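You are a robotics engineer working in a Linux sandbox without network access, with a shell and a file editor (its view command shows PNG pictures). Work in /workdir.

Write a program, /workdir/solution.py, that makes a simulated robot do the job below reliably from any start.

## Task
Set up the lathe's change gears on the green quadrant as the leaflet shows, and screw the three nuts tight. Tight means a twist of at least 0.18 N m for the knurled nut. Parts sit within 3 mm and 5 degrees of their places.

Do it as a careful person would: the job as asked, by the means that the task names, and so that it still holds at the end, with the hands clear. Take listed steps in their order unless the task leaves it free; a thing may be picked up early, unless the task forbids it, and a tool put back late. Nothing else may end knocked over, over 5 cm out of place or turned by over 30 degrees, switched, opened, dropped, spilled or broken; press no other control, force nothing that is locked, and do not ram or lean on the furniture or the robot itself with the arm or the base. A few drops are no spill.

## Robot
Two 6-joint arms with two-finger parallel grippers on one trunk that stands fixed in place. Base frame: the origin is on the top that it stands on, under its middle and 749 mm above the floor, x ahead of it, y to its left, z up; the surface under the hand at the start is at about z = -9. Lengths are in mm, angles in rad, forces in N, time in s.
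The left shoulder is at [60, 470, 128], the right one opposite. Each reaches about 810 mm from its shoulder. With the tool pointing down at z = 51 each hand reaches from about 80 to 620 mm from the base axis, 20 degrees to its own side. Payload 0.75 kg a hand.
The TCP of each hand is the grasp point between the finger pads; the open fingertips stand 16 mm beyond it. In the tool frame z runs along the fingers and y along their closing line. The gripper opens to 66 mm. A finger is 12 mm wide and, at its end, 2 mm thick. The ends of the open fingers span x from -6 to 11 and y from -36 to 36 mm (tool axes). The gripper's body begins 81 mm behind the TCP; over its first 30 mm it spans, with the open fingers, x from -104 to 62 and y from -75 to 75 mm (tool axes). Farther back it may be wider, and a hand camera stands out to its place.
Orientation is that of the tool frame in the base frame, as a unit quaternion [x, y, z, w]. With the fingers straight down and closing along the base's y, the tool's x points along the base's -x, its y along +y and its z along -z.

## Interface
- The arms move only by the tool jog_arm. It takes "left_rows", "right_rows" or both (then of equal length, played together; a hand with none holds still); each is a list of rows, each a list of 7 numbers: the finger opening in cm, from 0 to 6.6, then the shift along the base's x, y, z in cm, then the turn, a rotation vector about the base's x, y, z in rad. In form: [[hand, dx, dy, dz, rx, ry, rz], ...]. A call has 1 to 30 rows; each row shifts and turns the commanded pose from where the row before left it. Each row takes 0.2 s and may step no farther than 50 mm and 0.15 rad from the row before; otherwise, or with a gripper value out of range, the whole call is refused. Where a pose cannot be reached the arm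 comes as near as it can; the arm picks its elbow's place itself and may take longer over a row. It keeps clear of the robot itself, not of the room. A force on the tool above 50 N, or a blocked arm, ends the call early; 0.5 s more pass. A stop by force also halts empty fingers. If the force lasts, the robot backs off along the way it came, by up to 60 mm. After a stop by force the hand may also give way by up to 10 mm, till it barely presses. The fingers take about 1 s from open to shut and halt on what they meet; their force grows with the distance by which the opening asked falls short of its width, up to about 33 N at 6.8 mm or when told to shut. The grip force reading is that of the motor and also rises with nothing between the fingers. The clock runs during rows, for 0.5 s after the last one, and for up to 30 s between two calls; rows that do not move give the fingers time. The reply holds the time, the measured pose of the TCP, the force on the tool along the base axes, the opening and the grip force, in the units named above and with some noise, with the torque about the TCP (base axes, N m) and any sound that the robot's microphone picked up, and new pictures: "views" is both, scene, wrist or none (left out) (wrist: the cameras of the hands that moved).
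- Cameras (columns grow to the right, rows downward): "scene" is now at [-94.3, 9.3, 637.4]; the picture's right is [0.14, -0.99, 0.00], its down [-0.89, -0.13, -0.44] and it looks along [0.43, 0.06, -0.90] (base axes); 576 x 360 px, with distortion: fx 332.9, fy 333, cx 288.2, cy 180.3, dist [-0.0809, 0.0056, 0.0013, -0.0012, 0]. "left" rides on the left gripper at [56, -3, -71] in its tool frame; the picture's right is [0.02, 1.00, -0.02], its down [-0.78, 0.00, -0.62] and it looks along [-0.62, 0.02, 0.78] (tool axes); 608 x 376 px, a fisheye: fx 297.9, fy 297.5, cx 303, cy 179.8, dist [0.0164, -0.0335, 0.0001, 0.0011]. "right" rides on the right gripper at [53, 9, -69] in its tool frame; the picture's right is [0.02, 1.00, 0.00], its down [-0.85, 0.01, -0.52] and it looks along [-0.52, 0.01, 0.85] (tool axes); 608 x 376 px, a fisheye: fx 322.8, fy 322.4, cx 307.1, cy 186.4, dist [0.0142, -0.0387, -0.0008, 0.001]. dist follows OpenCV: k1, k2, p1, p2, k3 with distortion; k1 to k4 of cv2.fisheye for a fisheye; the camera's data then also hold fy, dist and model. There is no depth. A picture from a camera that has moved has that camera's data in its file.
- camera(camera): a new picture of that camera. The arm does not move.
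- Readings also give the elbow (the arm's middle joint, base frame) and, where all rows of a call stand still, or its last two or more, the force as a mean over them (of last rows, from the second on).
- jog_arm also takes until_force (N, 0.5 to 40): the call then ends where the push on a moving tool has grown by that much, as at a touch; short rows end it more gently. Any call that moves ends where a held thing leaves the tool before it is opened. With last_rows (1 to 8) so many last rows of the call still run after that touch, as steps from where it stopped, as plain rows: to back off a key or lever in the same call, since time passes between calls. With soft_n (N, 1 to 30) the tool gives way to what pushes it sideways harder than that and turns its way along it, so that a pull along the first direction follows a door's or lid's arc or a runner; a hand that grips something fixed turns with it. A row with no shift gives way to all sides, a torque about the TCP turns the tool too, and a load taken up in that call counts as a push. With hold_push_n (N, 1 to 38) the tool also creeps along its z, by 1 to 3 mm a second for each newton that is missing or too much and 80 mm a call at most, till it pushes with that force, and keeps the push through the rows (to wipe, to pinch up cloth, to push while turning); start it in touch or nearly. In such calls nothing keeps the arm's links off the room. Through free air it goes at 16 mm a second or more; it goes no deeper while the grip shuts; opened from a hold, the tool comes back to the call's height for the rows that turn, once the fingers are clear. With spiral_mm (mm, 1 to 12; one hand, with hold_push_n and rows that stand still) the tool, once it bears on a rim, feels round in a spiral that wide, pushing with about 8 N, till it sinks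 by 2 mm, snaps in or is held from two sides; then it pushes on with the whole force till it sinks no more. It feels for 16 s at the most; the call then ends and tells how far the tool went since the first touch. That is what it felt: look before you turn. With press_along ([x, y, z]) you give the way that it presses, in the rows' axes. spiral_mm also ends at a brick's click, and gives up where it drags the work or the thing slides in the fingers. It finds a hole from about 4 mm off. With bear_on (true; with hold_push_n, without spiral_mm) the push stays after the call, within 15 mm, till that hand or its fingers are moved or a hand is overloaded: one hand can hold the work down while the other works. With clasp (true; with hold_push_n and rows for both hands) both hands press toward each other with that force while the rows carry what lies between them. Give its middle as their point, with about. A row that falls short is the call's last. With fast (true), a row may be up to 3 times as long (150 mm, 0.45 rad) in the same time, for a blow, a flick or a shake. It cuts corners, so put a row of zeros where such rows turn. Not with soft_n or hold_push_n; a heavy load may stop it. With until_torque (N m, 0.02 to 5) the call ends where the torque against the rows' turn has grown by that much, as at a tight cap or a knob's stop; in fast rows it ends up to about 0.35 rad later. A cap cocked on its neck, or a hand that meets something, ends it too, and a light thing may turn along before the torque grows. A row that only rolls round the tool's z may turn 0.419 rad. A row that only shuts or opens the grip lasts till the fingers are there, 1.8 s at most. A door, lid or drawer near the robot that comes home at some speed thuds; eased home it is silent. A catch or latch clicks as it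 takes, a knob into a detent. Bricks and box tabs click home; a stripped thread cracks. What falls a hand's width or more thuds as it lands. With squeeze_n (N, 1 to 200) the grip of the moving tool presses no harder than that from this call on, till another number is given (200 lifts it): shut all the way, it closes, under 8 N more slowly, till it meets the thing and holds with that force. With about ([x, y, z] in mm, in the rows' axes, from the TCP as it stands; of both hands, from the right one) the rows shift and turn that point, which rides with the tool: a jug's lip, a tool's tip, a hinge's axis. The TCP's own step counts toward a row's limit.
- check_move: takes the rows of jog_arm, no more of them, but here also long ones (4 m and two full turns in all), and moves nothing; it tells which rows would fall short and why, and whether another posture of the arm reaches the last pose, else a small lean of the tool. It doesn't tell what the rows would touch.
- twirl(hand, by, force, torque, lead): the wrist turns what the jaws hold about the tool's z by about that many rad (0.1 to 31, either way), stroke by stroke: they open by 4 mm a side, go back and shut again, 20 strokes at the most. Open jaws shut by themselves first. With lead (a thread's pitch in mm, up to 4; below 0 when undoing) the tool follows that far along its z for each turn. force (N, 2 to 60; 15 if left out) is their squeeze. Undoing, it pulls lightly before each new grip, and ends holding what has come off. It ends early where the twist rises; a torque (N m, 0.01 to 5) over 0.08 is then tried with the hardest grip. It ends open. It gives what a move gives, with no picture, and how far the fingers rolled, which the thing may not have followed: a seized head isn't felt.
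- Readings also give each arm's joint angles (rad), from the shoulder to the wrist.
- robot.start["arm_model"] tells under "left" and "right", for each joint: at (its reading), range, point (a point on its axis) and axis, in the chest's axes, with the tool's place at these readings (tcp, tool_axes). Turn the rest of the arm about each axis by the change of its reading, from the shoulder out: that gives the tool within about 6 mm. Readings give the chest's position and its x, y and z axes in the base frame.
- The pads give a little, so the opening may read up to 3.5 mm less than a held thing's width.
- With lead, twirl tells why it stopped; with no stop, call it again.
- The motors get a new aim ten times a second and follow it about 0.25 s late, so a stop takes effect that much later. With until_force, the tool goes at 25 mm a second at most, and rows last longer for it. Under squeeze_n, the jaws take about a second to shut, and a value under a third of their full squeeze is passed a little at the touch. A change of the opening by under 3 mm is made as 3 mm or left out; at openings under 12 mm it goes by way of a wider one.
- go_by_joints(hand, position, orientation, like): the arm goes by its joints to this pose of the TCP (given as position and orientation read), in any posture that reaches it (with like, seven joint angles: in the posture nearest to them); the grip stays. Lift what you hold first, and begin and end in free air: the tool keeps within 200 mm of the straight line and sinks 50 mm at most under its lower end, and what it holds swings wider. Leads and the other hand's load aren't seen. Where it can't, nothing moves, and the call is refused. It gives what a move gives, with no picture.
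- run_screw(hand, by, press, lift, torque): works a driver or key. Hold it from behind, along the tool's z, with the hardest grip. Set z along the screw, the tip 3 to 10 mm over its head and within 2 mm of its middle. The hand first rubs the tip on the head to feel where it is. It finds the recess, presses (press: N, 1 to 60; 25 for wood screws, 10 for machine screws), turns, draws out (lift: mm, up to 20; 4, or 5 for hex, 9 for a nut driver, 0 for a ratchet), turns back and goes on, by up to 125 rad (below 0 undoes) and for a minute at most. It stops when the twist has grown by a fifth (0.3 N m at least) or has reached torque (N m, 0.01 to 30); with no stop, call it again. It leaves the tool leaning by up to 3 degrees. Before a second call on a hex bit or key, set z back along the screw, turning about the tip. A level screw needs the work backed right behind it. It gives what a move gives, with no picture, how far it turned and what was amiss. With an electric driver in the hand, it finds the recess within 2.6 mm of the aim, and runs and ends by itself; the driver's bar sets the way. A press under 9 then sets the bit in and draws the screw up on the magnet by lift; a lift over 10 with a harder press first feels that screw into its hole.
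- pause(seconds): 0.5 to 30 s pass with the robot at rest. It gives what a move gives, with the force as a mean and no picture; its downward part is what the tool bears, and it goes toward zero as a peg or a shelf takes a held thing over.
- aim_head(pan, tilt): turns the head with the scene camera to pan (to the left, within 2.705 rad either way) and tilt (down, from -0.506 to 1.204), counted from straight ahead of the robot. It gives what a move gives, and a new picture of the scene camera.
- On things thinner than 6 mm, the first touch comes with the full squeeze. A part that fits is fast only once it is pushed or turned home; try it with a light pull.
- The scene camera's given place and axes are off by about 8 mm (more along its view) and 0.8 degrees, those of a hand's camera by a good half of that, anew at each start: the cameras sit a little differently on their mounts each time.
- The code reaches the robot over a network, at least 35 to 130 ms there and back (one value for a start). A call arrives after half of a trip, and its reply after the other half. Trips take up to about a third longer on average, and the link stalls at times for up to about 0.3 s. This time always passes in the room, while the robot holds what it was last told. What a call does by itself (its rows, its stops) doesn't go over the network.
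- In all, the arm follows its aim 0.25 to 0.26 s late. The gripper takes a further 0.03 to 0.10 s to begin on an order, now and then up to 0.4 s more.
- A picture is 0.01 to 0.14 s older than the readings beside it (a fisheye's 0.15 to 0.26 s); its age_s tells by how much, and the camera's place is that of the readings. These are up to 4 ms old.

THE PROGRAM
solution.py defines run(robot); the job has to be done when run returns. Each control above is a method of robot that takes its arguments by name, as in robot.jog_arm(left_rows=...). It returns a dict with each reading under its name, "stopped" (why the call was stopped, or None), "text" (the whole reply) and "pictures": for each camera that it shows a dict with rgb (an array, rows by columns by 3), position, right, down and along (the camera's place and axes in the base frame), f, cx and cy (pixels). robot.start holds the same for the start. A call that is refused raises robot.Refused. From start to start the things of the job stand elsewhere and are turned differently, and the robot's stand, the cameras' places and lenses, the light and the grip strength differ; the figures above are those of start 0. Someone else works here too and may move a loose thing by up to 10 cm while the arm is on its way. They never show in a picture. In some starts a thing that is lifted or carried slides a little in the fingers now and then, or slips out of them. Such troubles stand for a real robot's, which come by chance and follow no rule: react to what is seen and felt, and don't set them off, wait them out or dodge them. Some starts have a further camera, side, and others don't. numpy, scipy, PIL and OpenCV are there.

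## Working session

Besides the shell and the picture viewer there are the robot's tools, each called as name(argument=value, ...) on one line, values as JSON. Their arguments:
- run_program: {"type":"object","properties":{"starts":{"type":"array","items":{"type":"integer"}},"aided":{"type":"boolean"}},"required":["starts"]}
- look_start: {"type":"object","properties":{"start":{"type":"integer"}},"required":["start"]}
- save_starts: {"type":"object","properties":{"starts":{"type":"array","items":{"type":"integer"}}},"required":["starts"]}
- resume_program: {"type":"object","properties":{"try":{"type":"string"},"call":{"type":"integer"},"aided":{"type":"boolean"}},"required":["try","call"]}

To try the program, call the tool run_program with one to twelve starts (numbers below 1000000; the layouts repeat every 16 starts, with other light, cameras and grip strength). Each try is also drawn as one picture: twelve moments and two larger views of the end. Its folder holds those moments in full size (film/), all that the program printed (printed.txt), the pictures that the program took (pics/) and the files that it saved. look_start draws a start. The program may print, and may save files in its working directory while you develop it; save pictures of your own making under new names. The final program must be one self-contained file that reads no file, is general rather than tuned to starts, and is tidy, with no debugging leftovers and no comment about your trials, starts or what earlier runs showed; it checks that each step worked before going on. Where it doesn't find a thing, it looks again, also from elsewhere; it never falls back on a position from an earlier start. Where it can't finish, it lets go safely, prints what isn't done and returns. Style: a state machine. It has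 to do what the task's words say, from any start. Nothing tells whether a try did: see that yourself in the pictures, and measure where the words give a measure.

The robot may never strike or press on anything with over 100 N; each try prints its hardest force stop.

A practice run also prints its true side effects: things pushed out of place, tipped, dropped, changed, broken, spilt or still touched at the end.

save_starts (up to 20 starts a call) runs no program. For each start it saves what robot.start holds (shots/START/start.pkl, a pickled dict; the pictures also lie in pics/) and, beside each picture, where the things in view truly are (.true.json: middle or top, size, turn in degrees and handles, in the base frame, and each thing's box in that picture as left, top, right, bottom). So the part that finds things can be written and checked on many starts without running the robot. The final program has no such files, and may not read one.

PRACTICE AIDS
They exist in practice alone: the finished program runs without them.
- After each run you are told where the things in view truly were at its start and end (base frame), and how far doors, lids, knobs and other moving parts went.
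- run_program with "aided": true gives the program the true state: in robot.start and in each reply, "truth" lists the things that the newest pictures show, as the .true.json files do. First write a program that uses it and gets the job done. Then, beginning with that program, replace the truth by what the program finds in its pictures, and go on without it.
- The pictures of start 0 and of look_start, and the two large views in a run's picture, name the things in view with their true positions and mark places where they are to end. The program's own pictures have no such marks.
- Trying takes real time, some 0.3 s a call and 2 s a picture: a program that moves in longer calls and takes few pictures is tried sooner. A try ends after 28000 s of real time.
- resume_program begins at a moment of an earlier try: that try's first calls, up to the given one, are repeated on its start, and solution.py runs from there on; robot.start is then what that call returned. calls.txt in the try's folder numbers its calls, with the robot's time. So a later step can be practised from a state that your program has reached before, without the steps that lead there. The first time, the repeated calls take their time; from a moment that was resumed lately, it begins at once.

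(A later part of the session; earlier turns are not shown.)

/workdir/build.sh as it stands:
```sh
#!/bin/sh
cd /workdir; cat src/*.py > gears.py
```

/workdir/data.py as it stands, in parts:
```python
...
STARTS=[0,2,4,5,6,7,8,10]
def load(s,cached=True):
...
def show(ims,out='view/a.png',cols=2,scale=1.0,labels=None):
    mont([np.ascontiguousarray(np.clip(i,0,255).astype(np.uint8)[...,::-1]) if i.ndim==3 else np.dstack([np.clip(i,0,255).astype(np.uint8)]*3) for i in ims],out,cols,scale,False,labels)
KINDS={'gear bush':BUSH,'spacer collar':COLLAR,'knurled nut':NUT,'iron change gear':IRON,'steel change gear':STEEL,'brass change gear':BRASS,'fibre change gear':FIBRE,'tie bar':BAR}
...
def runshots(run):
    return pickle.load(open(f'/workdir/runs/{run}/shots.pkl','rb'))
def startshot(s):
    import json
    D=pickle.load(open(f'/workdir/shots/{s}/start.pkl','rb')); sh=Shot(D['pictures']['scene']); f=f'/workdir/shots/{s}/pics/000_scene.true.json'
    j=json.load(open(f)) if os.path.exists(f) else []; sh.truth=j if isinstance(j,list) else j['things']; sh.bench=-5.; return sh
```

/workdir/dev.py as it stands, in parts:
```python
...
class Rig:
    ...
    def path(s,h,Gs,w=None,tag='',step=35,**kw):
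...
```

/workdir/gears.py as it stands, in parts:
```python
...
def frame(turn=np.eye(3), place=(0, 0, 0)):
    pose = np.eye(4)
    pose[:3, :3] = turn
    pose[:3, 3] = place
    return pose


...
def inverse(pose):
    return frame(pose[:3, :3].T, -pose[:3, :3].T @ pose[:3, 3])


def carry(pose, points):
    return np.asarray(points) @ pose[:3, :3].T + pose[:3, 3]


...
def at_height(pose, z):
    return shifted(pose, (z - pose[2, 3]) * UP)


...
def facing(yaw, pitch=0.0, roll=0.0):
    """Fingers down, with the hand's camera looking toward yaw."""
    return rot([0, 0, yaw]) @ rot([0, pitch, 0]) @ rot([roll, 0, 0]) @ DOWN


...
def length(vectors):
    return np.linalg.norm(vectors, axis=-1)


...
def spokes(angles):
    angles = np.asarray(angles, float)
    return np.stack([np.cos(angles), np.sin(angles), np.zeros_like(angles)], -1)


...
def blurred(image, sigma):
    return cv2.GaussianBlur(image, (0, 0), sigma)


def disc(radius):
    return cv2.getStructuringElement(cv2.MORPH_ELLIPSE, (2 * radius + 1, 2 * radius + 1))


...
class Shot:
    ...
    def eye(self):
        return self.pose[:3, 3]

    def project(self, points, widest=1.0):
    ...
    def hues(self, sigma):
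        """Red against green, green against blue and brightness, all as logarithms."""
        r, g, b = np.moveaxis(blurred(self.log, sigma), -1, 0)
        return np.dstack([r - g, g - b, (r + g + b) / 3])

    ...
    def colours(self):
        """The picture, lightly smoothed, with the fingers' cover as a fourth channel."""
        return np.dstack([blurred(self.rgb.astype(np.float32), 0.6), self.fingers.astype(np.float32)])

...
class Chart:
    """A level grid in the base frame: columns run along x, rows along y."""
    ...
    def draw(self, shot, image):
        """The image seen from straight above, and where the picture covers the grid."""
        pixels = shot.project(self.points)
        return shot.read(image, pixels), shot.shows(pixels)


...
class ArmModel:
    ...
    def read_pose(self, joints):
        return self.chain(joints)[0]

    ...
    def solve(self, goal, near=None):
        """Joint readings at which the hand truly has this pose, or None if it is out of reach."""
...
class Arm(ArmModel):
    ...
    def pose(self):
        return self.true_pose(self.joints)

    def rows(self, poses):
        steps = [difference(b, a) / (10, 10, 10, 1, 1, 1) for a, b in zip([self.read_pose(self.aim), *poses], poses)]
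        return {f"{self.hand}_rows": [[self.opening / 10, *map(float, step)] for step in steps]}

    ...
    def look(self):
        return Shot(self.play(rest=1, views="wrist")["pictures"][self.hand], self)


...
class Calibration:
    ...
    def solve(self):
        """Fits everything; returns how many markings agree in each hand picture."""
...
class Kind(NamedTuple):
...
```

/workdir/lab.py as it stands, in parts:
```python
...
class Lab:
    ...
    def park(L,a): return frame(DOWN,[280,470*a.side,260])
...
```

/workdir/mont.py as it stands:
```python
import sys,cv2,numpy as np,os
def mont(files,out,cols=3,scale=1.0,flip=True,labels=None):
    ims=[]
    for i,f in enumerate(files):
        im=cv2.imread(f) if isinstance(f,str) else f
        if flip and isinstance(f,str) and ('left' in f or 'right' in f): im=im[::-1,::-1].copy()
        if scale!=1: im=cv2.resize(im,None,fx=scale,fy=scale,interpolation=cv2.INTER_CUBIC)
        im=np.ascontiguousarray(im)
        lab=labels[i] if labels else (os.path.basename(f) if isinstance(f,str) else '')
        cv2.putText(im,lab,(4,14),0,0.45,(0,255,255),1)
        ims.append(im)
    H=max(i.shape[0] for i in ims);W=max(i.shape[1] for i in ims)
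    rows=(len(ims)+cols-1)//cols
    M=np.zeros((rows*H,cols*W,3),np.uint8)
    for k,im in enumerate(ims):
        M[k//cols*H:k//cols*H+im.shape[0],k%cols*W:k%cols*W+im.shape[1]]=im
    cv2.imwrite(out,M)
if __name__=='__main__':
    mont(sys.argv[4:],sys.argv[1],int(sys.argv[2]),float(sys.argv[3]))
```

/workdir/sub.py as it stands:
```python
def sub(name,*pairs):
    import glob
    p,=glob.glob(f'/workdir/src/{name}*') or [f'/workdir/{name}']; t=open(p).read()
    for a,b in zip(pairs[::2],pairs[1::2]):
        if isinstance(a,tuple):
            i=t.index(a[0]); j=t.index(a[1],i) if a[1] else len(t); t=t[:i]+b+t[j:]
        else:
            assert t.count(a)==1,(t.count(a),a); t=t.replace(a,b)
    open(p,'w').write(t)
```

View /workdir/view/a.png

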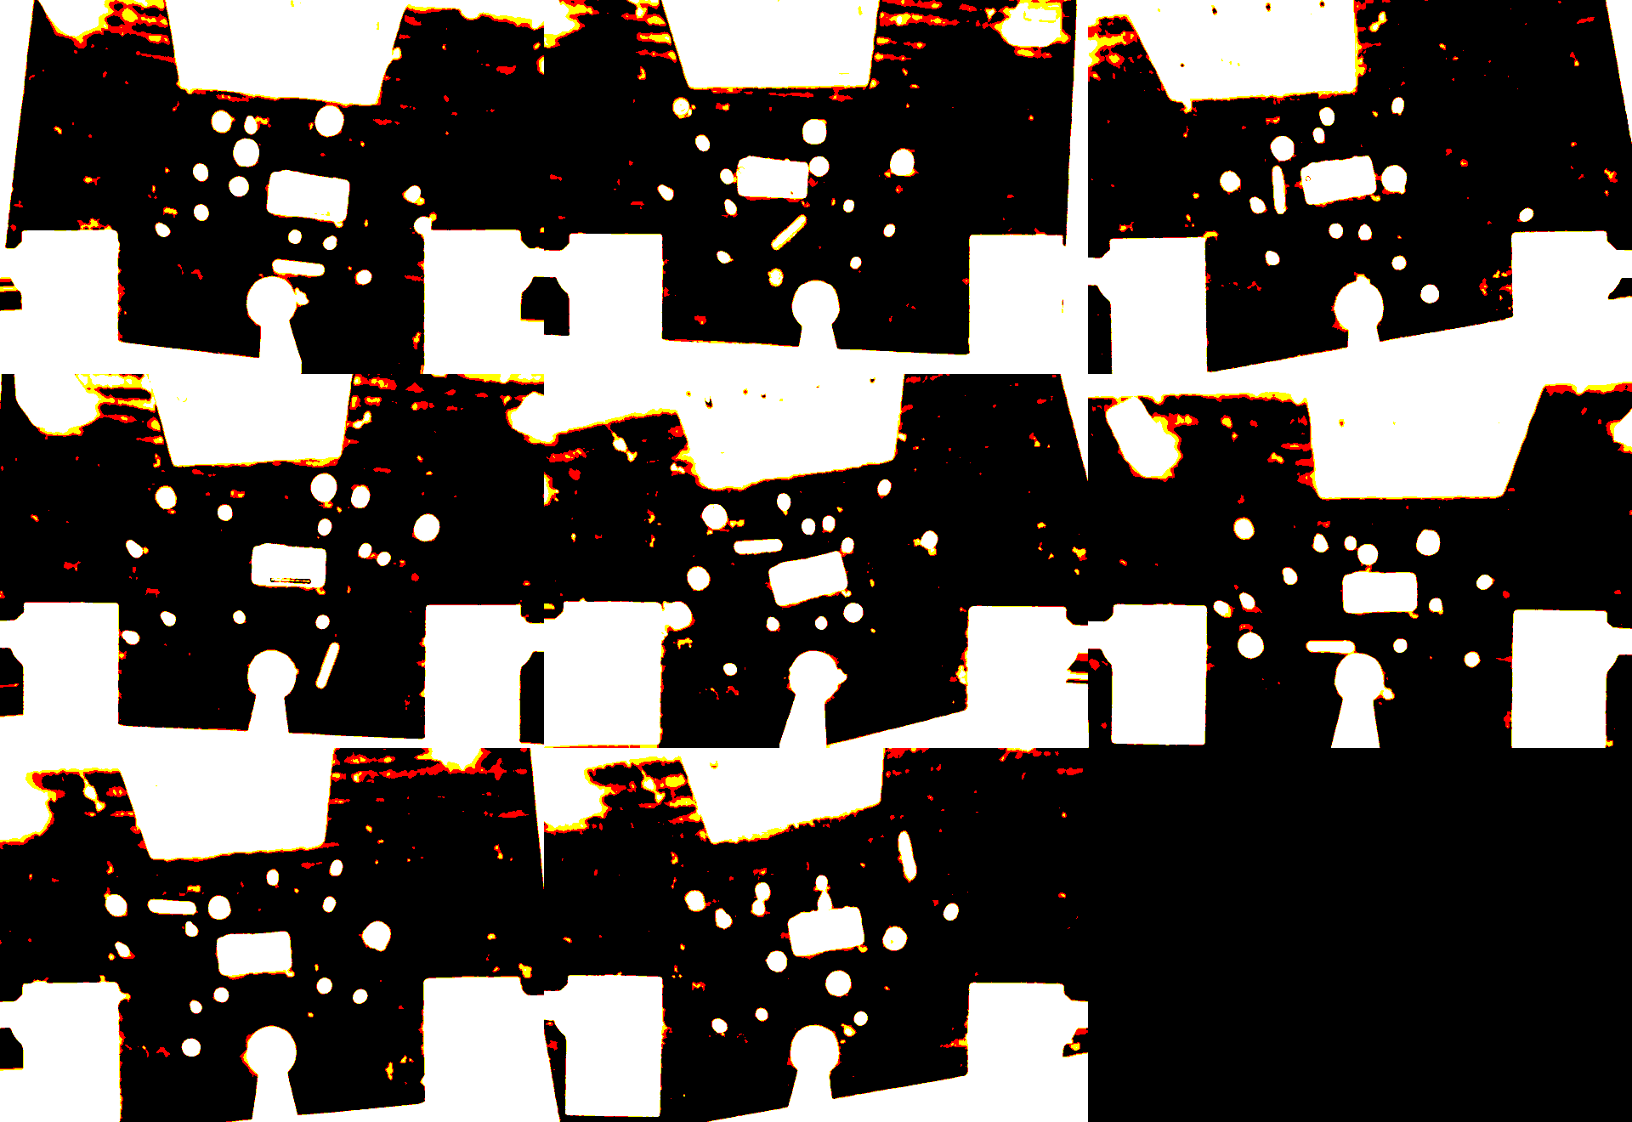

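```bash
cd /workdir && cat > solution.py <<'EOF'
import sys; sys.path.insert(0,'/workdir')
from lab import *
def run(robot):
    L=Lab(robot); r,l=L.arms; S=[]
    l.go(frame(facing(-1.9),[260,250,200]),frame(facing(-2.1,-1.0),[130,230,170])); S.append(l.look())
    l.go(frame(facing(-1.9,-1.0),[260,-120,130])); S.append(l.look())
    l.go(frame(facing(-1.57,-1.0),[260,120,190])); r.go(frame(facing(0),[260,-160,150])); S.append(l.look()); P=[r.pose]
    r.go(frame(facing(1.57),[260,-160,150])); S.append(l.look()); P.append(r.pose)
    pickle.dump((S,P),open('shots.pkl','wb'))
    l.go(L.park(l))
    for xy in((51,-67),(25,-130),(77,-68),(183,-354),(88,-328),(208,-390),(60,-260)):
        out=[]
        for yaw in np.arange(-3,5)*np.pi/4:
            G=frame(facing(yaw),[*xy,12]); q=[r.solve(at_height(G,140)),r.solve(G)]
            if q[0] is None or q[1] is None: out.append('ik'); continue
            t=robot.check_move(**r.rows([r.read_pose(x) for x in[r.solve(frame(facing(yaw),[260,-160,150]))]+q if x is not None]))['text']
            out.append('no' if 'would fall short' in t else 'ok')
            if 'would fall short' in t and xy==(51,-67) and yaw>2: print(t[:400])
        print(xy,out)
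EOF
```

```text
(no output)
```

run_program(starts=[0], aided=true)

```text
start 0: the program ran to its end; ended at 68 s after 70 calls; force stops 0; side effects: none; picture: runs/026_start0/film.png
truly, at the start (base frame, mm): steel change gear middle [325.0, -265.0, -4.0], turned -83.0 degrees; iron change gear middle [143.0, 320.0, -4.0], turned -15.0 degrees; brass change gear middle [153.0, -89.0, -4.0], turned -74.0 degrees; fibre change gear middle [374.0, 235.0, -4.0], turned 95.0 degrees; gear bush middle [128.0, -15.0, 3.0], turned -51.0 degrees; gear bush middle [19.0, 196.0, 3.0], turned -174.0 degrees; gear bush middle [125.0, 98.0, 3.0], turned -96.0 degrees; spacer collar middle [409.0, 75.0, -4.0], turned -26.0 degrees; spacer collar middle [351.0, 17.0, -4.0], turned -72.0 degrees; tie bar middle [305.0, 134.0, -5.0], turned 94.0 degrees; knurled nut middle [358.0, -30.0, -2.0], turned 124.0 degrees; knurled nut middle [442.0, -158.0, -2.0], turned -57.0 degrees; knurled nut middle [308.0, -74.0, -2.0], turned 43.0 degrees; nylon change gear middle [229.0, 272.0, -4.0], turned -26.0 degrees; leaflet middle [580.0, 56.0, 131.0], turned -81.0 degrees
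truly, at the end (base frame, mm): steel change gear middle [325.0, -265.0, -4.0], turned -83.0 degrees; iron change gear middle [143.0, 320.0, -4.0], turned -15.0 degrees; brass change gear middle [153.0, -89.0, -4.0], turned -74.0 degrees; fibre change gear middle [374.0, 235.0, -4.0], turned 95.0 degrees; gear bush middle [128.0, -15.0, 3.0], turned -51.0 degrees; gear bush middle [19.0, 196.0, 3.0], turned -174.0 degrees; gear bush middle [125.0, 98.0, 3.0], turned -96.0 degrees; spacer collar middle [409.0, 75.0, -4.0], turned -26.0 degrees; spacer collar middle [351.0, 17.0, -4.0], turned -72.0 degrees; tie bar middle [305.0, 134.0, -5.0], turned 94.0 degrees; knurled nut middle [358.0, -30.0, -2.0], turned 124.0 degrees; knurled nut middle [442.0, -158.0, -2.0], turned -57.0 degrees; knurled nut middle [308.0, -74.0, -2.0], turned 43.0 degrees; nylon change gear middle [229.0, 272.0, -4.0], turned -26.0 degrees; tool box middle [444.0, 706.0, 17.0], turned -99.0 degrees; leaflet middle [580.0, 56.0, 131.0], turned -81.0 degrees
right hand would fall short: row 2, 3 (row 2: the arm would meet the robot's body; short by 6.0 mm and 0.0 rad; no clear posture reaches the last pose from here; it does with the tool turned by [0.332, -0.419, 0.0] rad about the base axes)
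right hand would fall short: row 3 (row 3: the arm would meet the robot's body; short by 44.0 mm and 0.0 rad; no clear posture reaches the last pose from here; it does with the tool turned by [0.419, 0.332, 0.017] rad about the base axes)
(51, -67) ['no', 'no', 'no', 'no', 'no', 'no', 'no', 'no']
(25, -130) ['ok', 'no', 'ok', 'ok', 'ok', 'ok', 'ok', 'ok']
(77, -68) ['no', 'ik', 'ok', 'ok', 'no', 'no', 'no', 'ok']
(183, -354) ['ik', 'ok', 'no', 'no', 'ok', 'ok', 'no', 'no']
(88, -328) ['no', 'ik', 'no', 'no', 'no', 'no', 'no', 'no']
(208, -390) ['no', 'no', 'no', 'ok', 'ok', 'no', 'no', 'ok']
(60, -260) ['ok', 'ik', 'ok', 'ok', 'ok', 'ok', 'ok', 'ok']
```

```bash
cd /workdir && export OMP_NUM_THREADS=1 OPENBLAS_NUM_THREADS=1 && cat > t1.py <<'EOF'
from lab import *
S,P=runshots('026_start0'); ims=[]
def grid(sh,im,O,u,v,us,vs,k=1.4):
    for a in us:
        for b in vs:
            p=(np.array([607,375])-sh.project(O+a*np.array(u)+b*np.array(v)))*k
            cv2.circle(im,tuple(np.int32(p)),3 if a==0 and b==0 else 1,(255,0,0) if a%100==0 and b%100==0 else (0,255,0),-1)
for i,sh in enumerate(S):
    im=cv2.resize(np.uint8(255*(sh.rgb[::-1,::-1]/255)**.6),None,fx=1.4,fy=1.4)
    if i==0: grid(sh,im,np.zeros(3),(1,0,0),(0,0,1),range(-120,101,20),range(0,400,20))
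    if i==1: grid(sh,im,np.array([60,-470,0]),(.88,-.47,0),(0,0,1),range(-140,141,20),range(0,300,20))
    if i>1: T=P[i-2]; grid(sh,im,T[:3,3],T[:3,i-2],-T[:3,2],range(-120,121,20),range(0,240,20))
    ims.append(im)
show(ims)
EOF
python3 t1.py
```

```text
(no output)
```

View /workdir/view/a.png

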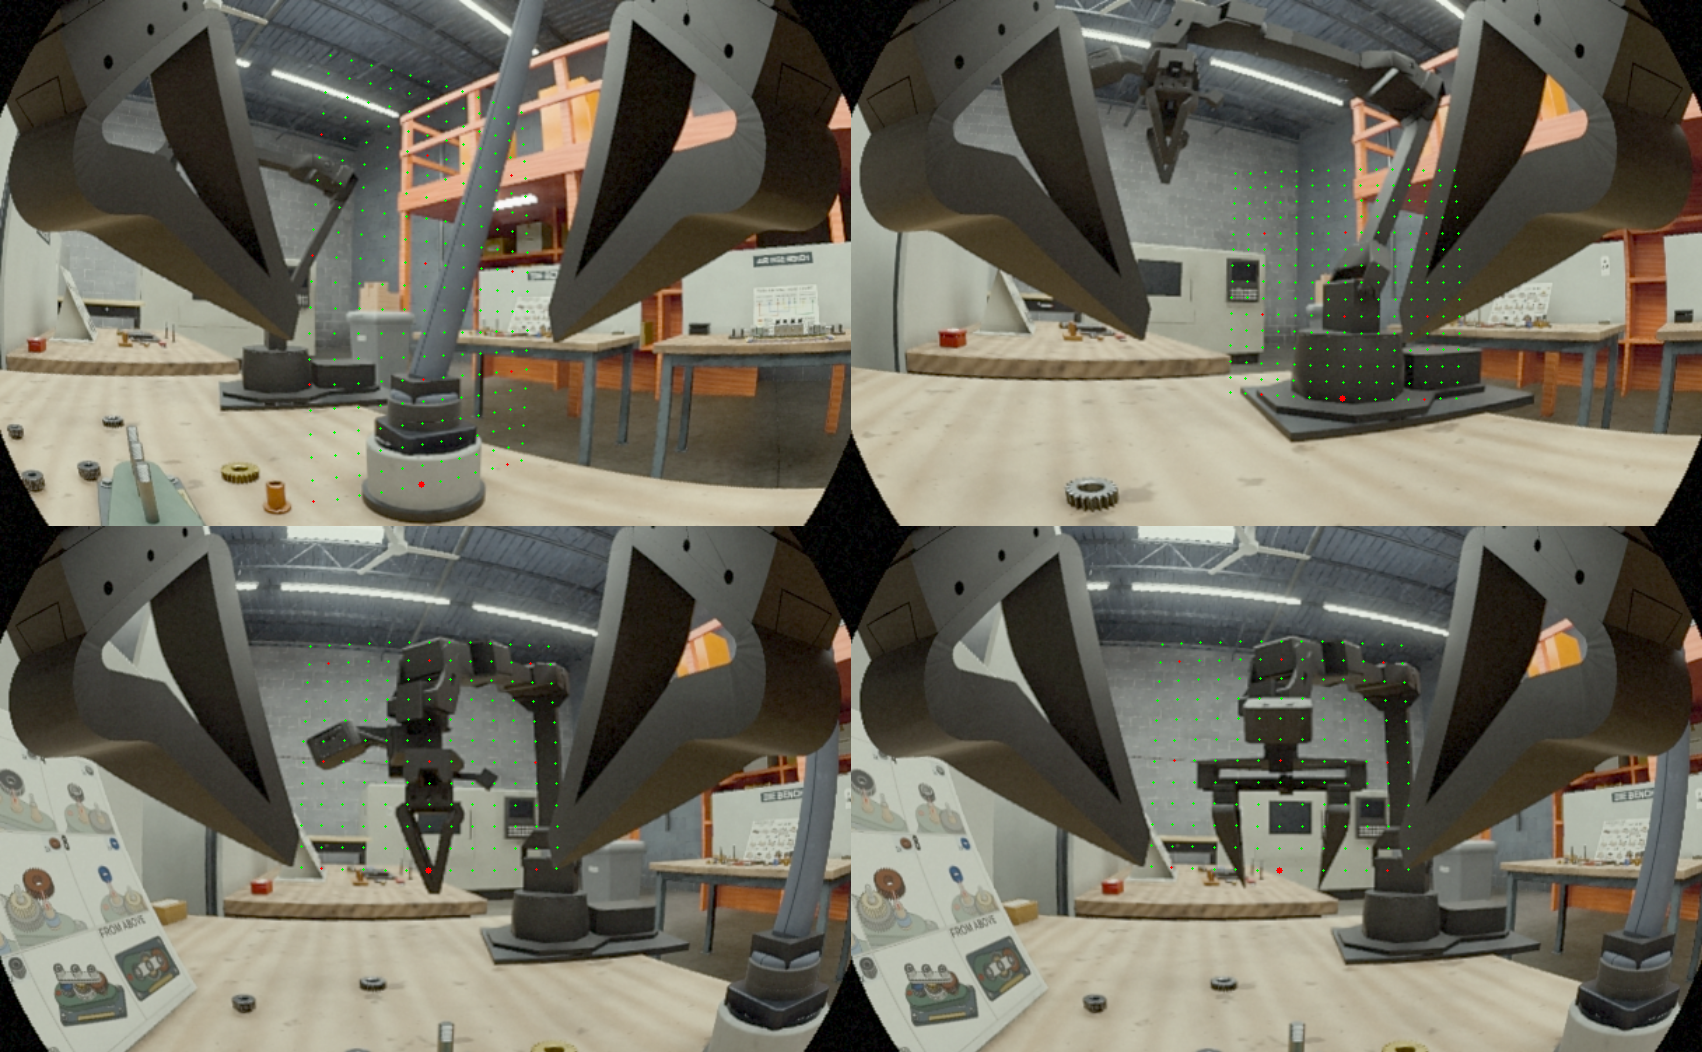

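```bash
cd /workdir && export OMP_NUM_THREADS=1 OPENBLAS_NUM_THREADS=1
cat > src/i_bench.py <<'EOF'
# ---------------------------------------------------------------- what lies on the bench

def box_distance(points, pose, half, top):
    """How far points lie outside an upright box."""
    local = np.abs(carry(inverse(pose), points)[..., :2]) - half
    return outside(np.concatenate([local, points[..., 2:] - top], -1))


def drum_distance(points, centre, radius, top):
    return outside(np.stack([length(points[..., :2] - centre[:2]) - radius, points[..., 2] - top], -1))


def outside(gaps):
    return length(np.maximum(gaps, 0)) + np.minimum(gaps.max(-1), 0)


def robot_distance(points):
    """How far points lie from the robot's own mast, and from its arms' pedestals and foot plates."""
    points = np.where([False, True, False], np.abs(points), points)
    leaned = points + np.maximum(points[..., 2:] - 100, 0) * (0.3, 0, 0)
    drums = (((0, 0), 58, 48), ((0, 0), 46, 72), ((0, 0), 36, 108),
             ((60, 470), 70, 82), ((60, 470), 50, 170), ((-50, 470), 65, 60))
    return np.min([drum_distance(leaned, (0, 0), 24, 700), box_distance(points, frame(place=(15, 470, 0)), (153, 118), 14),
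                   *(drum_distance(points, *drum) for drum in drums)], axis=0)


class Spot(NamedTuple):
    """Something that lies on the bench; a long one has a yaw."""
    place: np.ndarray
    radius: float
    colour: np.ndarray
    yaw: float = None


class Overview:
    """One picture of the bench, seen from above and sorted into wood, large things and loose ones."""

    def __init__(self, shot, bench):
        self.shot, self.bench = shot, bench
        self.chart = Chart((-160, -640), (800, 640), bench + 6, 2)
        drawn, known = self.chart.draw(shot, np.dstack([shot.hues(1.2 if shot.arm else 0.6), shot.colours[..., 3]]))
        self.hues, self.known = drawn[..., :3], known & (drawn[..., 3] == 0)
        if shot.arm:
            self.known &= length(self.chart.points[..., :2] - shot.eye[:2]) < 1.1 * (shot.eye[2] - bench)
        self.odd, strange = self.against_wood()
        strange = strange.astype(np.float32)
        solid = (strange > np.clip(0.45 * cv2.dilate(strange, disc(3)), 5, 25)) & self.known
        self.solid = cv2.morphologyEx(solid.astype(np.uint8), cv2.MORPH_CLOSE, disc(1))
        _, gaps, sizes, _ = cv2.connectedComponentsWithStats(1 - self.solid, connectivity=4)
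        self.solid[sizes[gaps, cv2.CC_STAT_AREA] < 130] = 1

    def against_wood(self):
        """How each cell's colour differs from the wood's, and by how many standard deviations."""
        x, y = np.moveaxis(np.clip((self.chart.points[..., :2] - (240, 0)) / (300, 480), -1.1, 1.1), -1, 0)
        terms = np.dstack([x ** 0, x, y, x * x, x * y, y * y])
        zone = (np.abs(x) < 1) & (np.abs(y) < 1) & self.known
        middle = zone & (np.abs(x) < 0.7) & (np.abs(y) < 0.7)
        wood = middle & (np.abs(self.hues - np.median(self.hues[middle], axis=0)) < (0.06, 0.1, 0.3)).all(-1)
        for _ in range(5):
            odd = self.hues - terms @ np.linalg.lstsq(terms[wood], self.hues[wood], rcond=None)[0]
            scatter = np.cov(odd[wood].T) + np.diag([0.006, 0.008, 0.05]) ** 2
            strange = length(odd @ np.linalg.cholesky(np.linalg.inv(scatter)))
            wood = zone & (strange < 2.8)
        return odd, strange

    @cached_property
    def large(self):
        """The leaflet, boxes, and whatever lies beyond the bench's edges."""
        solid = cv2.morphologyEx(self.solid, cv2.MORPH_OPEN, disc(21))
        return cv2.dilate(solid, disc(9)) & cv2.morphologyEx(self.solid, cv2.MORPH_OPEN, disc(4))

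    def spots(self, quadrant):
        points = self.chart.points
        fixed = (robot_distance(points) < 2) | (quadrant.distance(points) < 2) | (self.large > 0)
        loose = self.solid * ~fixed
        found = []
        while True:
            depth = blurred(cv2.distanceTransform(loose, cv2.DIST_L2, cv2.DIST_MASK_PRECISE), 0.8)
            _, radius, _, cell = cv2.minMaxLoc(depth)
            if radius < 2.6:
                return found
            patch = cv2.circle(0 * loose, cell, int(1.3 * radius + 2.5), 1, -1) & loose > 0
            loose[patch] = 0
            place = points[patch].mean(0, dtype=float)
            found.append(Spot(np.r_[place[:2], self.bench], 2 * radius, np.r_[self.odd[patch].mean(0), self.hues[patch].mean(0), np.sqrt(patch.sum()*4/np.pi),self.odd[patch].std(0)[2]]))


EOF
python3 - <<'EOF'
from sub import sub
sub('g_','    def point(self','''    def distance(self, points):
        """How far points lie from the quadrant and from all that may come onto its studs."""
        top, scale = self.pose[2, 3], self.scale
        return np.min([box_distance(points, self.pose, np.multiply(half, scale), top + height * scale)
                       for half, height in (((86, 43), -16), ((82, 33), 0), ((68, 28), 54))], axis=0)

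    def point(self''')
EOF
./build.sh; cat > t_b.py <<'EOF'
from data import *
class Q:
    def distance(s,p): return p[...,0]*0+99
rows=[]
for s in range(36):
    sh=startshot(s)
    if not sh.truth: continue
    T=[t for t in sh.truth if 'centre' in t and t['size'][2]<30]; k=[t['size'][0]/112 for t in T if t['name']=='tie bar']
    if not k: continue
    o=Overview(sh,T[0]['foot_top_z'][0]); S=o.spots(Q())
    ring=(np.abs(length(o.chart.points[...,:2])-25)<25)
    grey=np.median(o.hues[ring],axis=0)
    for sp in S:
        t=min(T,key=lambda t:length(sp.place[:2]-t['centre'][:2])); d=length(sp.place[:2]-t['centre'][:2])
        if d<25: rows.append((t['name'],s,sp.radius/k[0],sp.colour[6]/k[0],*sp.colour[:3],*(sp.colour[3:5]-grey[:2]),sp.colour[7]))
for n in sorted({r[0] for r in rows}):
    A=np.array([r[2:] for r in rows if r[0]==n]); print(n,len(A)); print(np.percentile(A,[3,50,97],axis=0))
EOF
time python3 t_b.py
```

```text
brass change gear 31
[[12.99 16.88  0.01  0.14 -0.84  0.19  0.44  0.19]
 [18.32 20.41  0.08  0.48 -0.39  0.26  0.8   0.29]
 [19.27 21.89  0.17  0.79 -0.11  0.36  1.21  0.4 ]]
fibre change gear 31
[[22.58 25.34  0.24  0.01 -0.86  0.41  0.37  0.22]
 [24.17 26.46  0.33  0.24 -0.55  0.5   0.53  0.28]
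 [25.13 27.56  0.44  0.55 -0.38  0.64  0.89  0.37]]
gear bush 86
[[ 5.64  8.08  0.23  0.39 -1.05  0.39  0.63  0.23]
 [ 7.41 10.6   0.35  0.69 -0.75  0.53  0.98  0.33]
 [ 9.86 13.08  0.49  0.98 -0.54  0.67  1.29  0.48]]
iron change gear 31
[[24.53 27.59 -0.14 -0.28 -0.91  0.06  0.08  0.14]
 [26.47 29.1  -0.09 -0.17 -0.66  0.08  0.15  0.17]
 [27.69 30.37 -0.05 -0.08 -0.38  0.11  0.21  0.24]]
knurled nut 92
[[ 8.07 11.25 -0.13 -0.23 -1.19  0.06  0.09  0.18]
 [10.37 13.08 -0.07 -0.11 -0.83  0.11  0.19  0.29]
 [11.31 14.26  0.   -0.01 -0.49  0.18  0.31  0.4 ]]
nylon change gear 31
[[18.36 21.2  -0.15 -0.27  0.    0.03  0.13  0.2 ]
 [20.01 23.36 -0.09 -0.16  0.17  0.09  0.17  0.28]
 [23.39 26.26 -0.06 -0.05  0.32  0.13  0.22  0.36]]
spacer collar 61
[[ 8.73 11.45 -0.51 -0.61 -0.71 -0.3  -0.24  0.15]
 [11.17 13.4  -0.32 -0.42 -0.49 -0.12 -0.12  0.2 ]
 [12.17 14.35 -0.19 -0.3  -0.27 -0.03  0.01  0.29]]
steel change gear 30
[[11.93 15.45 -0.1  -0.17 -0.67  0.09  0.14  0.18]
 [15.   17.68 -0.04 -0.07 -0.44  0.13  0.24  0.27]
 [16.02 18.68  0.    0.   -0.12  0.19  0.33  0.38]]
tie bar 37
[[ 5.47  8.49 -0.14 -0.29 -0.39  0.03  0.1   0.09]
 [12.46 16.95 -0.1  -0.15  0.03  0.08  0.14  0.2 ]
 [13.94 19.   -0.07 -0.08  0.37  0.13  0.22  0.43]]
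real	0m15.004s
user	0m15.969s
sys	0m0.503s
```

```bash
cd /workdir && export OMP_NUM_THREADS=1 OPENBLAS_NUM_THREADS=1 && python3 - <<'EOF'
from sub import sub
sub('h_',('class Kind','class Part:'),'''class Kind(NamedTuple):
    """A sort of part. Its colour is given in hues, as the difference from the bench's wood."""
    name: str
    radius: float
    height: float
    bore: float
    grip: float
    colour: tuple
    teeth: int = 0

    @property
    def push_fit(self):
        return self.bore > 8


def gear(material, teeth, colour):
    return Kind(f"{material} gear", 0.75 * teeth + 1.4, 10, 8.9, 1.5 * teeth + 2.6, colour, teeth)


BUSH = Kind("bush", 11.8, 24, 5.25, 16, (0.32, 0.6, -0.65))
COLLAR = Kind("collar", 11.9, 10, 8.9, 24, (-0.32, -0.42, -0.5))
NUT = Kind("nut", 12.3, 14, 5.4, 25, (-0.07, -0.11, -0.83))
BAR = Kind("tie bar", 56, 8, 6.25, 22, (-0.1, -0.15, 0))
STEEL = gear("steel", 20, (-0.04, -0.07, -0.4))
BRASS = gear("brass", 24, (0.08, 0.48, -0.4))
FIBRE = gear("fibre", 32, (0.33, 0.24, -0.55))
IRON = gear("iron", 36, (-0.09, -0.17, -0.66))


''')
sub('i_',('class Spot','class Overview'),'''class Spot(NamedTuple):
    """Something that lies on the bench: a round patch, or one drawn out by span to both sides."""
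    place: np.ndarray
    radius: float
    colour: np.ndarray
    span: float = 0.0
    yaw: float = 0.0

    def unlike(self, kind, scale):
        """By how many standard deviations this differs from a part of that kind."""
        size = (self.radius + self.span) / scale - kind.radius - 1.2
        return length(np.r_[size / 1.3, (self.colour - kind.colour) / (0.08, 0.17, 0.25)])

    def distance(self, points):
        way = spokes(self.yaw)
        along = np.clip((points - self.place) @ way, -self.span, self.span)
        tall = self.radius < 17 and not self.span
        return drum_distance(points - along[..., None] * way, self.place, self.radius,
                             self.place[2] + (26 if tall else 12))


''',('    def spots(self',''),'''    def long_spot(self, loose, scale):
        """The patch that has the tie bar's shape, if there is one."""
        around, finds = Chart((-74, -74), (75, 75), 0, self.chart.step).points, []
        for yaw in np.arange(0, np.pi, 0.05):
            gap = Spot(np.zeros(3), 11 * scale, None, 45 * scale, yaw).distance(around)
            inner, ring = gap < 0, np.abs(gap - 7) < 3
            score = cv2.filter2D(loose, cv2.CV_32F, inner / inner.sum() - ring / ring.sum())
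            finds.append((*cv2.minMaxLoc(score)[1::2], yaw))
        score, cell, yaw = max(finds)
        if score < 0.62:
            return None
        return Spot(np.r_[self.chart.place(cell)[:2], self.bench], 12 * scale, np.array(BAR.colour), 45 * scale, yaw)

    def spots(self, quadrant):
        points = self.chart.points
        loose = self.solid * ((robot_distance(points) > 2) & (quadrant.distance(points) > 2) & (self.large == 0))
        bar = self.long_spot(loose, quadrant.scale)
        found = [bar] if bar else []
        if bar:
            loose[bar.distance(points) < 5] = 0
        while True:
            depth = blurred(cv2.distanceTransform(loose, cv2.DIST_L2, cv2.DIST_MASK_PRECISE), 0.8)
            _, radius, _, cell = cv2.minMaxLoc(depth)
            if radius < 2.6:
                return found
            patch = cv2.circle(0 * loose, cell, int(1.3 * radius + 3.5), 1, -1) & loose > 0
            loose[patch] = 0
            found.append(Spot(np.r_[points[patch].mean(0)[:2], self.bench],
                              self.chart.step * np.sqrt(patch.sum() / np.pi), self.odd[patch].mean(0)))


''','5, 25))','5, 16))')
EOF
./build.sh; cat > t_b.py <<'EOF'
from data import *
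class Q:
    def __init__(s,k): s.scale=k
    def distance(s,p): return p[...,0]*0+99
U={};W={}
for s in range(36):
    sh=startshot(s)
    if not sh.truth: continue
    T=[t for t in sh.truth if 'centre' in t and t['size'][2]<30]; k=[t['size'][0]/112 for t in T if t['name']=='tie bar']
    if s<16: print(s,[(t['name'],t['size'],t.get('tilt')) for t in sh.truth if t not in T])
    if not k: continue
    o=Overview(sh,T[0]['foot_top_z'][0]); S=o.spots(Q(k[0]))
    for t in T:
        if t['name'] not in KINDS: continue
        K=KINDS[t['name']]; sp=min(S,key=lambda sp:length(sp.place[:2]-t['centre'][:2])); u=sp.unlike(K,k[0]) if length(sp.place[:2]-t['centre'][:2])<28 else 99
        U.setdefault(K.name,[]).append((round(u,1),s))
        for K2 in KINDS.values():
            if K2 is not K and u<99: W.setdefault(K2.name,[]).append((round(sp.unlike(K2,k[0]),1),K.name[:5]))
for n in U: print(n,[(float(a),b) for a,b in sorted(U[n])[-5:]],[(float(a),b) for a,b in sorted(W[n])[:3]])
ims=[]
for s in STARTS:
    arms,scene,shots=load(s); o=Overview(scene,scene.bench); q=scene.quadrant; S=o.spots(q)
    im=o.chart.draw(scene,scene.rgb)[0].copy(); im[o.large>0]//=2; im[np.abs(robot_distance(o.chart.points))<1.2]=255; im[np.abs(q.distance(o.chart.points))<1.2]=255
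    im=np.ascontiguousarray(im.transpose(1,0,2)[::-1,::-1])
    for sp in S:
        c=(sp.place[:2]-o.chart.low)/2; c=(int(639-c[1]),int(479-c[0])); K=min(KINDS.values(),key=lambda K:sp.unlike(K,q.scale)); u=sp.unlike(K,q.scale)
        cv2.circle(im,c,int(sp.radius/2),(0,255,0)); cv2.putText(im,'%s%.1f'%(K.name[:2],u),(c[0]+8,c[1]-6),0,.42,(255,255,255) if u<3 else (255,0,0))
    ims.append(im[50:,40:-40])
show(ims,cols=3)
EOF
time python3 t_b.py
```

```text
0 [('leaflet', [445.0, 204.0, 281.0], 0)]
1 [('leaflet', [436.0, 200.0, 276.0], 0)]
3 [('leaflet', [434.0, 199.0, 274.0], 0)]
4 [('leaflet', [429.0, 197.0, 271.0], 0)]
5 [('leaflet', [421.0, 193.0, 266.0], 0)]
7 [('leaflet', [433.0, 198.0, 273.0], 0)]
8 [('leaflet', [391.0, 179.0, 247.0], 0)]
9 [('leaflet', [435.0, 199.0, 274.0], 0)]
10 [('leaflet', [406.0, 186.0, 256.0], 0)]
11 [('leaflet', [447.0, 205.0, 283.0], 0)]
12 [('leaflet', [452.0, 207.0, 286.0], 0)]
13 [('leaflet', [446.0, 204.0, 282.0], 0)]
14 [('leaflet', [443.0, 203.0, 280.0], 0)]
15 [('leaflet', [447.0, 205.0, 282.0], 0)]
steel gear [(1.6, 28), (1.7, 21), (1.8, 12), (1.9, 14), (2.0, 7)] [(2.1, 'nut'), (2.3, 'brass'), (2.6, 'nut')]
iron gear [(1.4, 20), (1.4, 29), (1.9, 14), (1.9, 35), (2.8, 0)] [(5.2, 'fibre'), (5.4, 'fibre'), (5.4, 'fibre')]
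brass gear [(2.7, 9), (2.8, 5), (3.0, 17), (3.2, 14), (9.2, 12)] [(3.8, 'steel'), (4.0, 'steel'), (4.0, 'steel')]
fibre gear [(2.1, 9), (2.2, 12), (2.3, 23), (3.9, 32), (99.0, 15)] [(4.6, 'brass'), (4.9, 'brass'), (5.0, 'brass')]
bush [(99.0, 13), (99.0, 16), (99.0, 16), (99.0, 25), (99.0, 28)] [(3.4, 'brass'), (4.3, 'brass'), (4.5, 'brass')]
collar [(2.4, 0), (2.4, 15), (2.6, 0), (2.6, 4), (99.0, 25)] [(2.8, 'nut'), (2.9, 'nut'), (2.9, 'nut')]
tie bar [(0.2, 32), (0.2, 33), (0.2, 34), (0.2, 35), (99.0, 25)] [(20.6, 'iron '), (20.8, 'iron '), (21.0, 'iron ')]
nut [(2.3, 21), (2.9, 30), (4.4, 25), (99.0, 5), (99.0, 29)] [(2.3, 'colla'), (2.4, 'colla'), (2.4, 'colla')]
real	0m43.182s
user	0m43.923s
sys	0m0.784s
```

View /workdir/view/a.png

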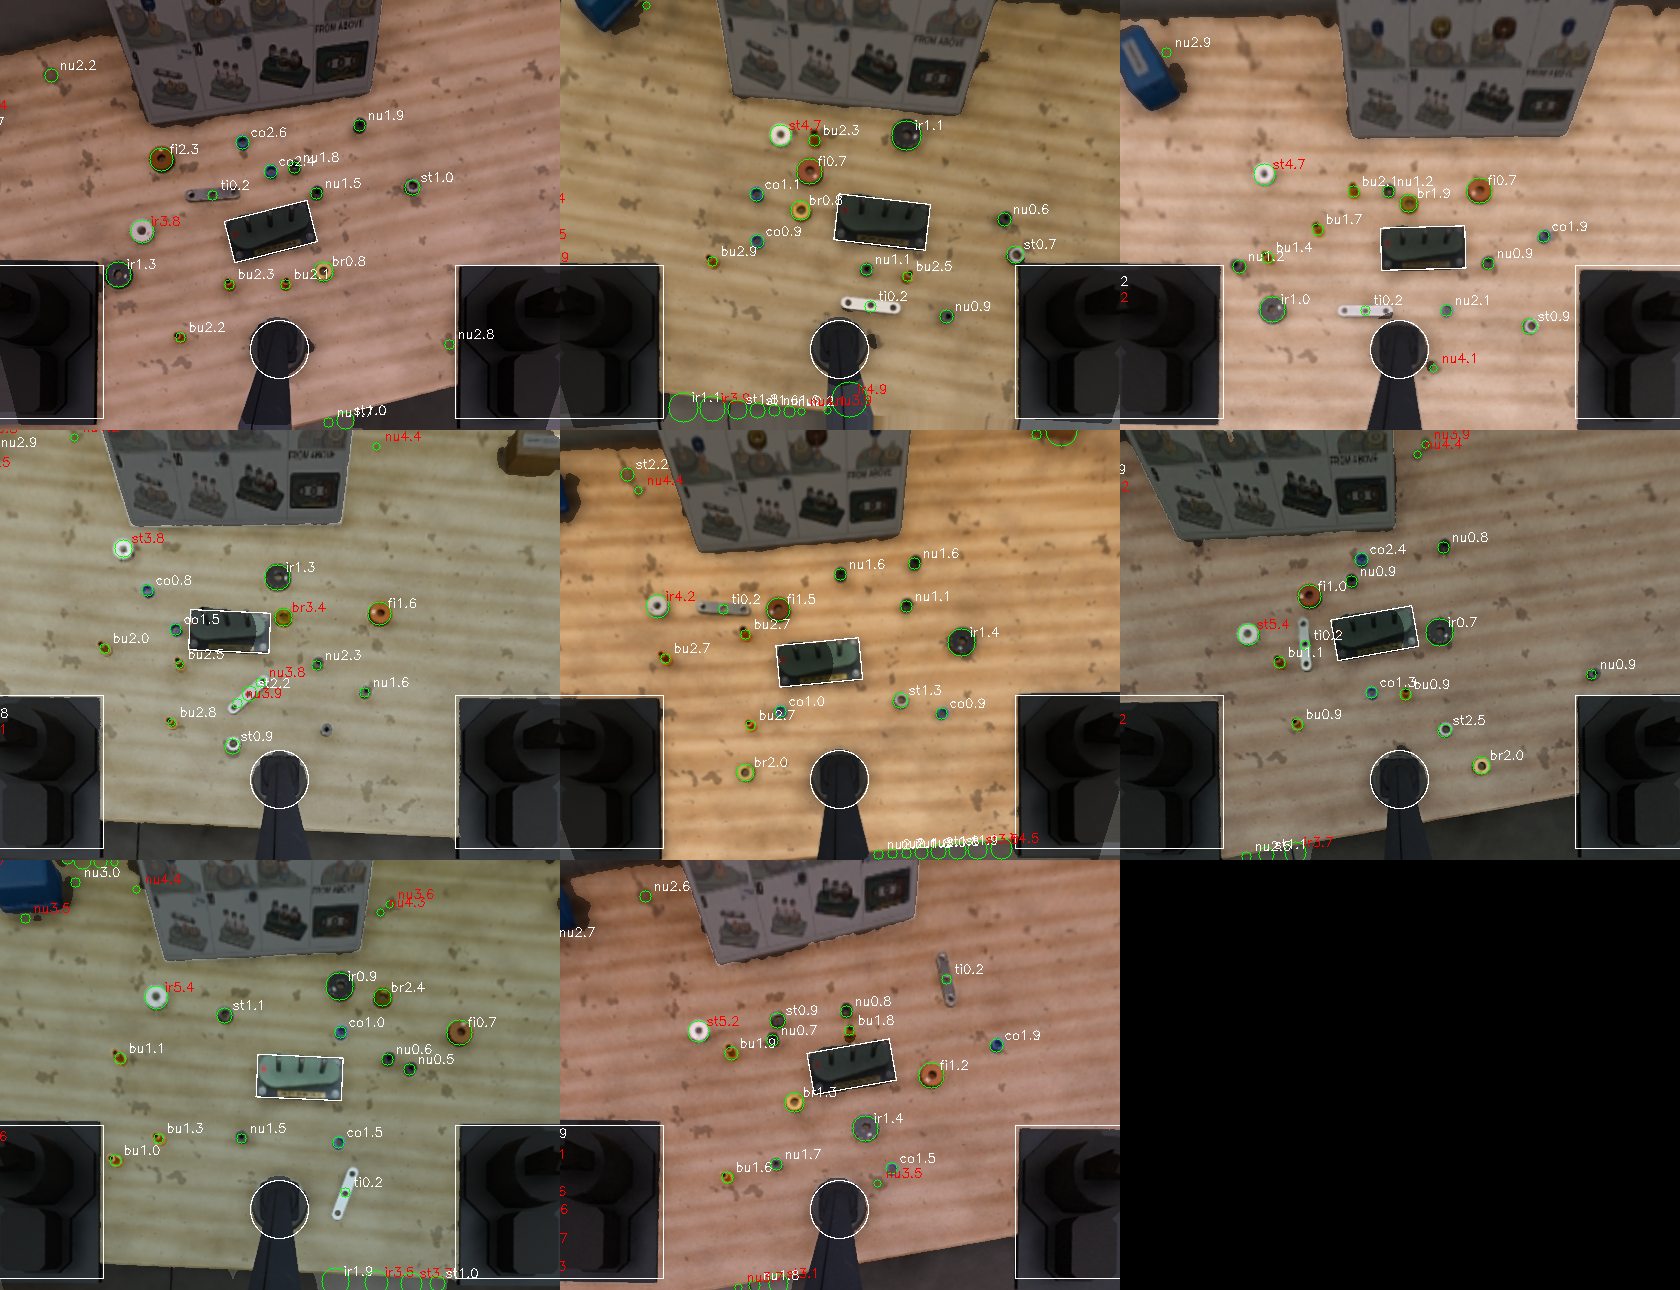

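```bash
cd /workdir && export OMP_NUM_THREADS=1 OPENBLAS_NUM_THREADS=1 && python3 - <<'EOF'
from sub import sub
sub('i_','5, 16))','4, 16))',
'''        return odd, strange

''','''        return odd, strange + 6 * np.maximum(odd[..., 2] - 0.1, 0)

''',
('    @cached_property\n    def large','    def long_spot'),'''    def large(self, quadrant):
        """The leaflet, boxes, and whatever lies beyond the bench's edges."""
        solid = self.solid * (quadrant.distance(self.chart.points) > 10) if quadrant else self.solid
        cores = cv2.morphologyEx(np.pad(solid, 50, "edge"), cv2.MORPH_OPEN, disc(21))[50:-50, 50:-50]
        return cv2.dilate(cores, disc(9)) & cv2.morphologyEx(solid, cv2.MORPH_OPEN, disc(4))

''',
('        loose = self.solid *','        bar = '),'''        usable = (np.abs(points[..., :2] - (270, 0)) < (360, 570)).all(-1) & (self.large(quadrant) == 0)
        loose = self.solid * (usable & (robot_distance(points) > 2) & (quadrant.distance(points) > 2))
''','if score < 0.62','if score < 0.58')
sub('h_','BUSH = Kind("bush", 11.8, 24, 5.25, 16, (0.32, 0.6, -0.65))','BUSH = Kind("bush", 11.8, 24, 5.25, 16, (0.33, 0.65, -0.7))')
EOF
./build.sh; sed -i 's/o.large>0/o.large(q)>0/; /if s<16: print/d' t_b.py; python3 t_b.py
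```

```text
steel gear [(1.5, 29), (1.6, 28), (1.9, 14), (2.1, 5), (2.7, 21)] [(1.9, 'nut'), (1.9, 'nut'), (2.3, 'nut')]
iron gear [(1.4, 4), (1.4, 19), (1.8, 14), (1.9, 35), (2.8, 0)] [(4.8, 'fibre'), (5.1, 'fibre'), (5.3, 'fibre')]
brass gear [(2.7, 23), (2.8, 5), (3.0, 17), (3.2, 14), (9.2, 12)] [(3.3, 'steel'), (3.6, 'steel'), (3.7, 'steel')]
fibre gear [(2.1, 0), (2.1, 9), (2.2, 12), (2.3, 23), (3.9, 32)] [(4.4, 'brass'), (4.6, 'brass'), (4.9, 'brass')]
bush [(99.0, 13), (99.0, 16), (99.0, 16), (99.0, 25), (99.0, 28)] [(3.6, 'brass'), (4.6, 'brass'), (4.7, 'brass')]
collar [(2.4, 0), (2.4, 15), (2.6, 0), (2.6, 4), (99.0, 25)] [(2.8, 'nut'), (2.9, 'nut'), (2.9, 'nut')]
tie bar [(0.2, 32), (0.2, 33), (0.2, 34), (0.2, 35), (99.0, 25)] [(20.4, 'iron '), (20.6, 'iron '), (20.8, 'iron ')]
nut [(2.3, 21), (2.6, 25), (2.9, 30), (99.0, 5), (99.0, 29)] [(2.3, 'colla'), (2.4, 'colla'), (2.4, 'colla')]
```

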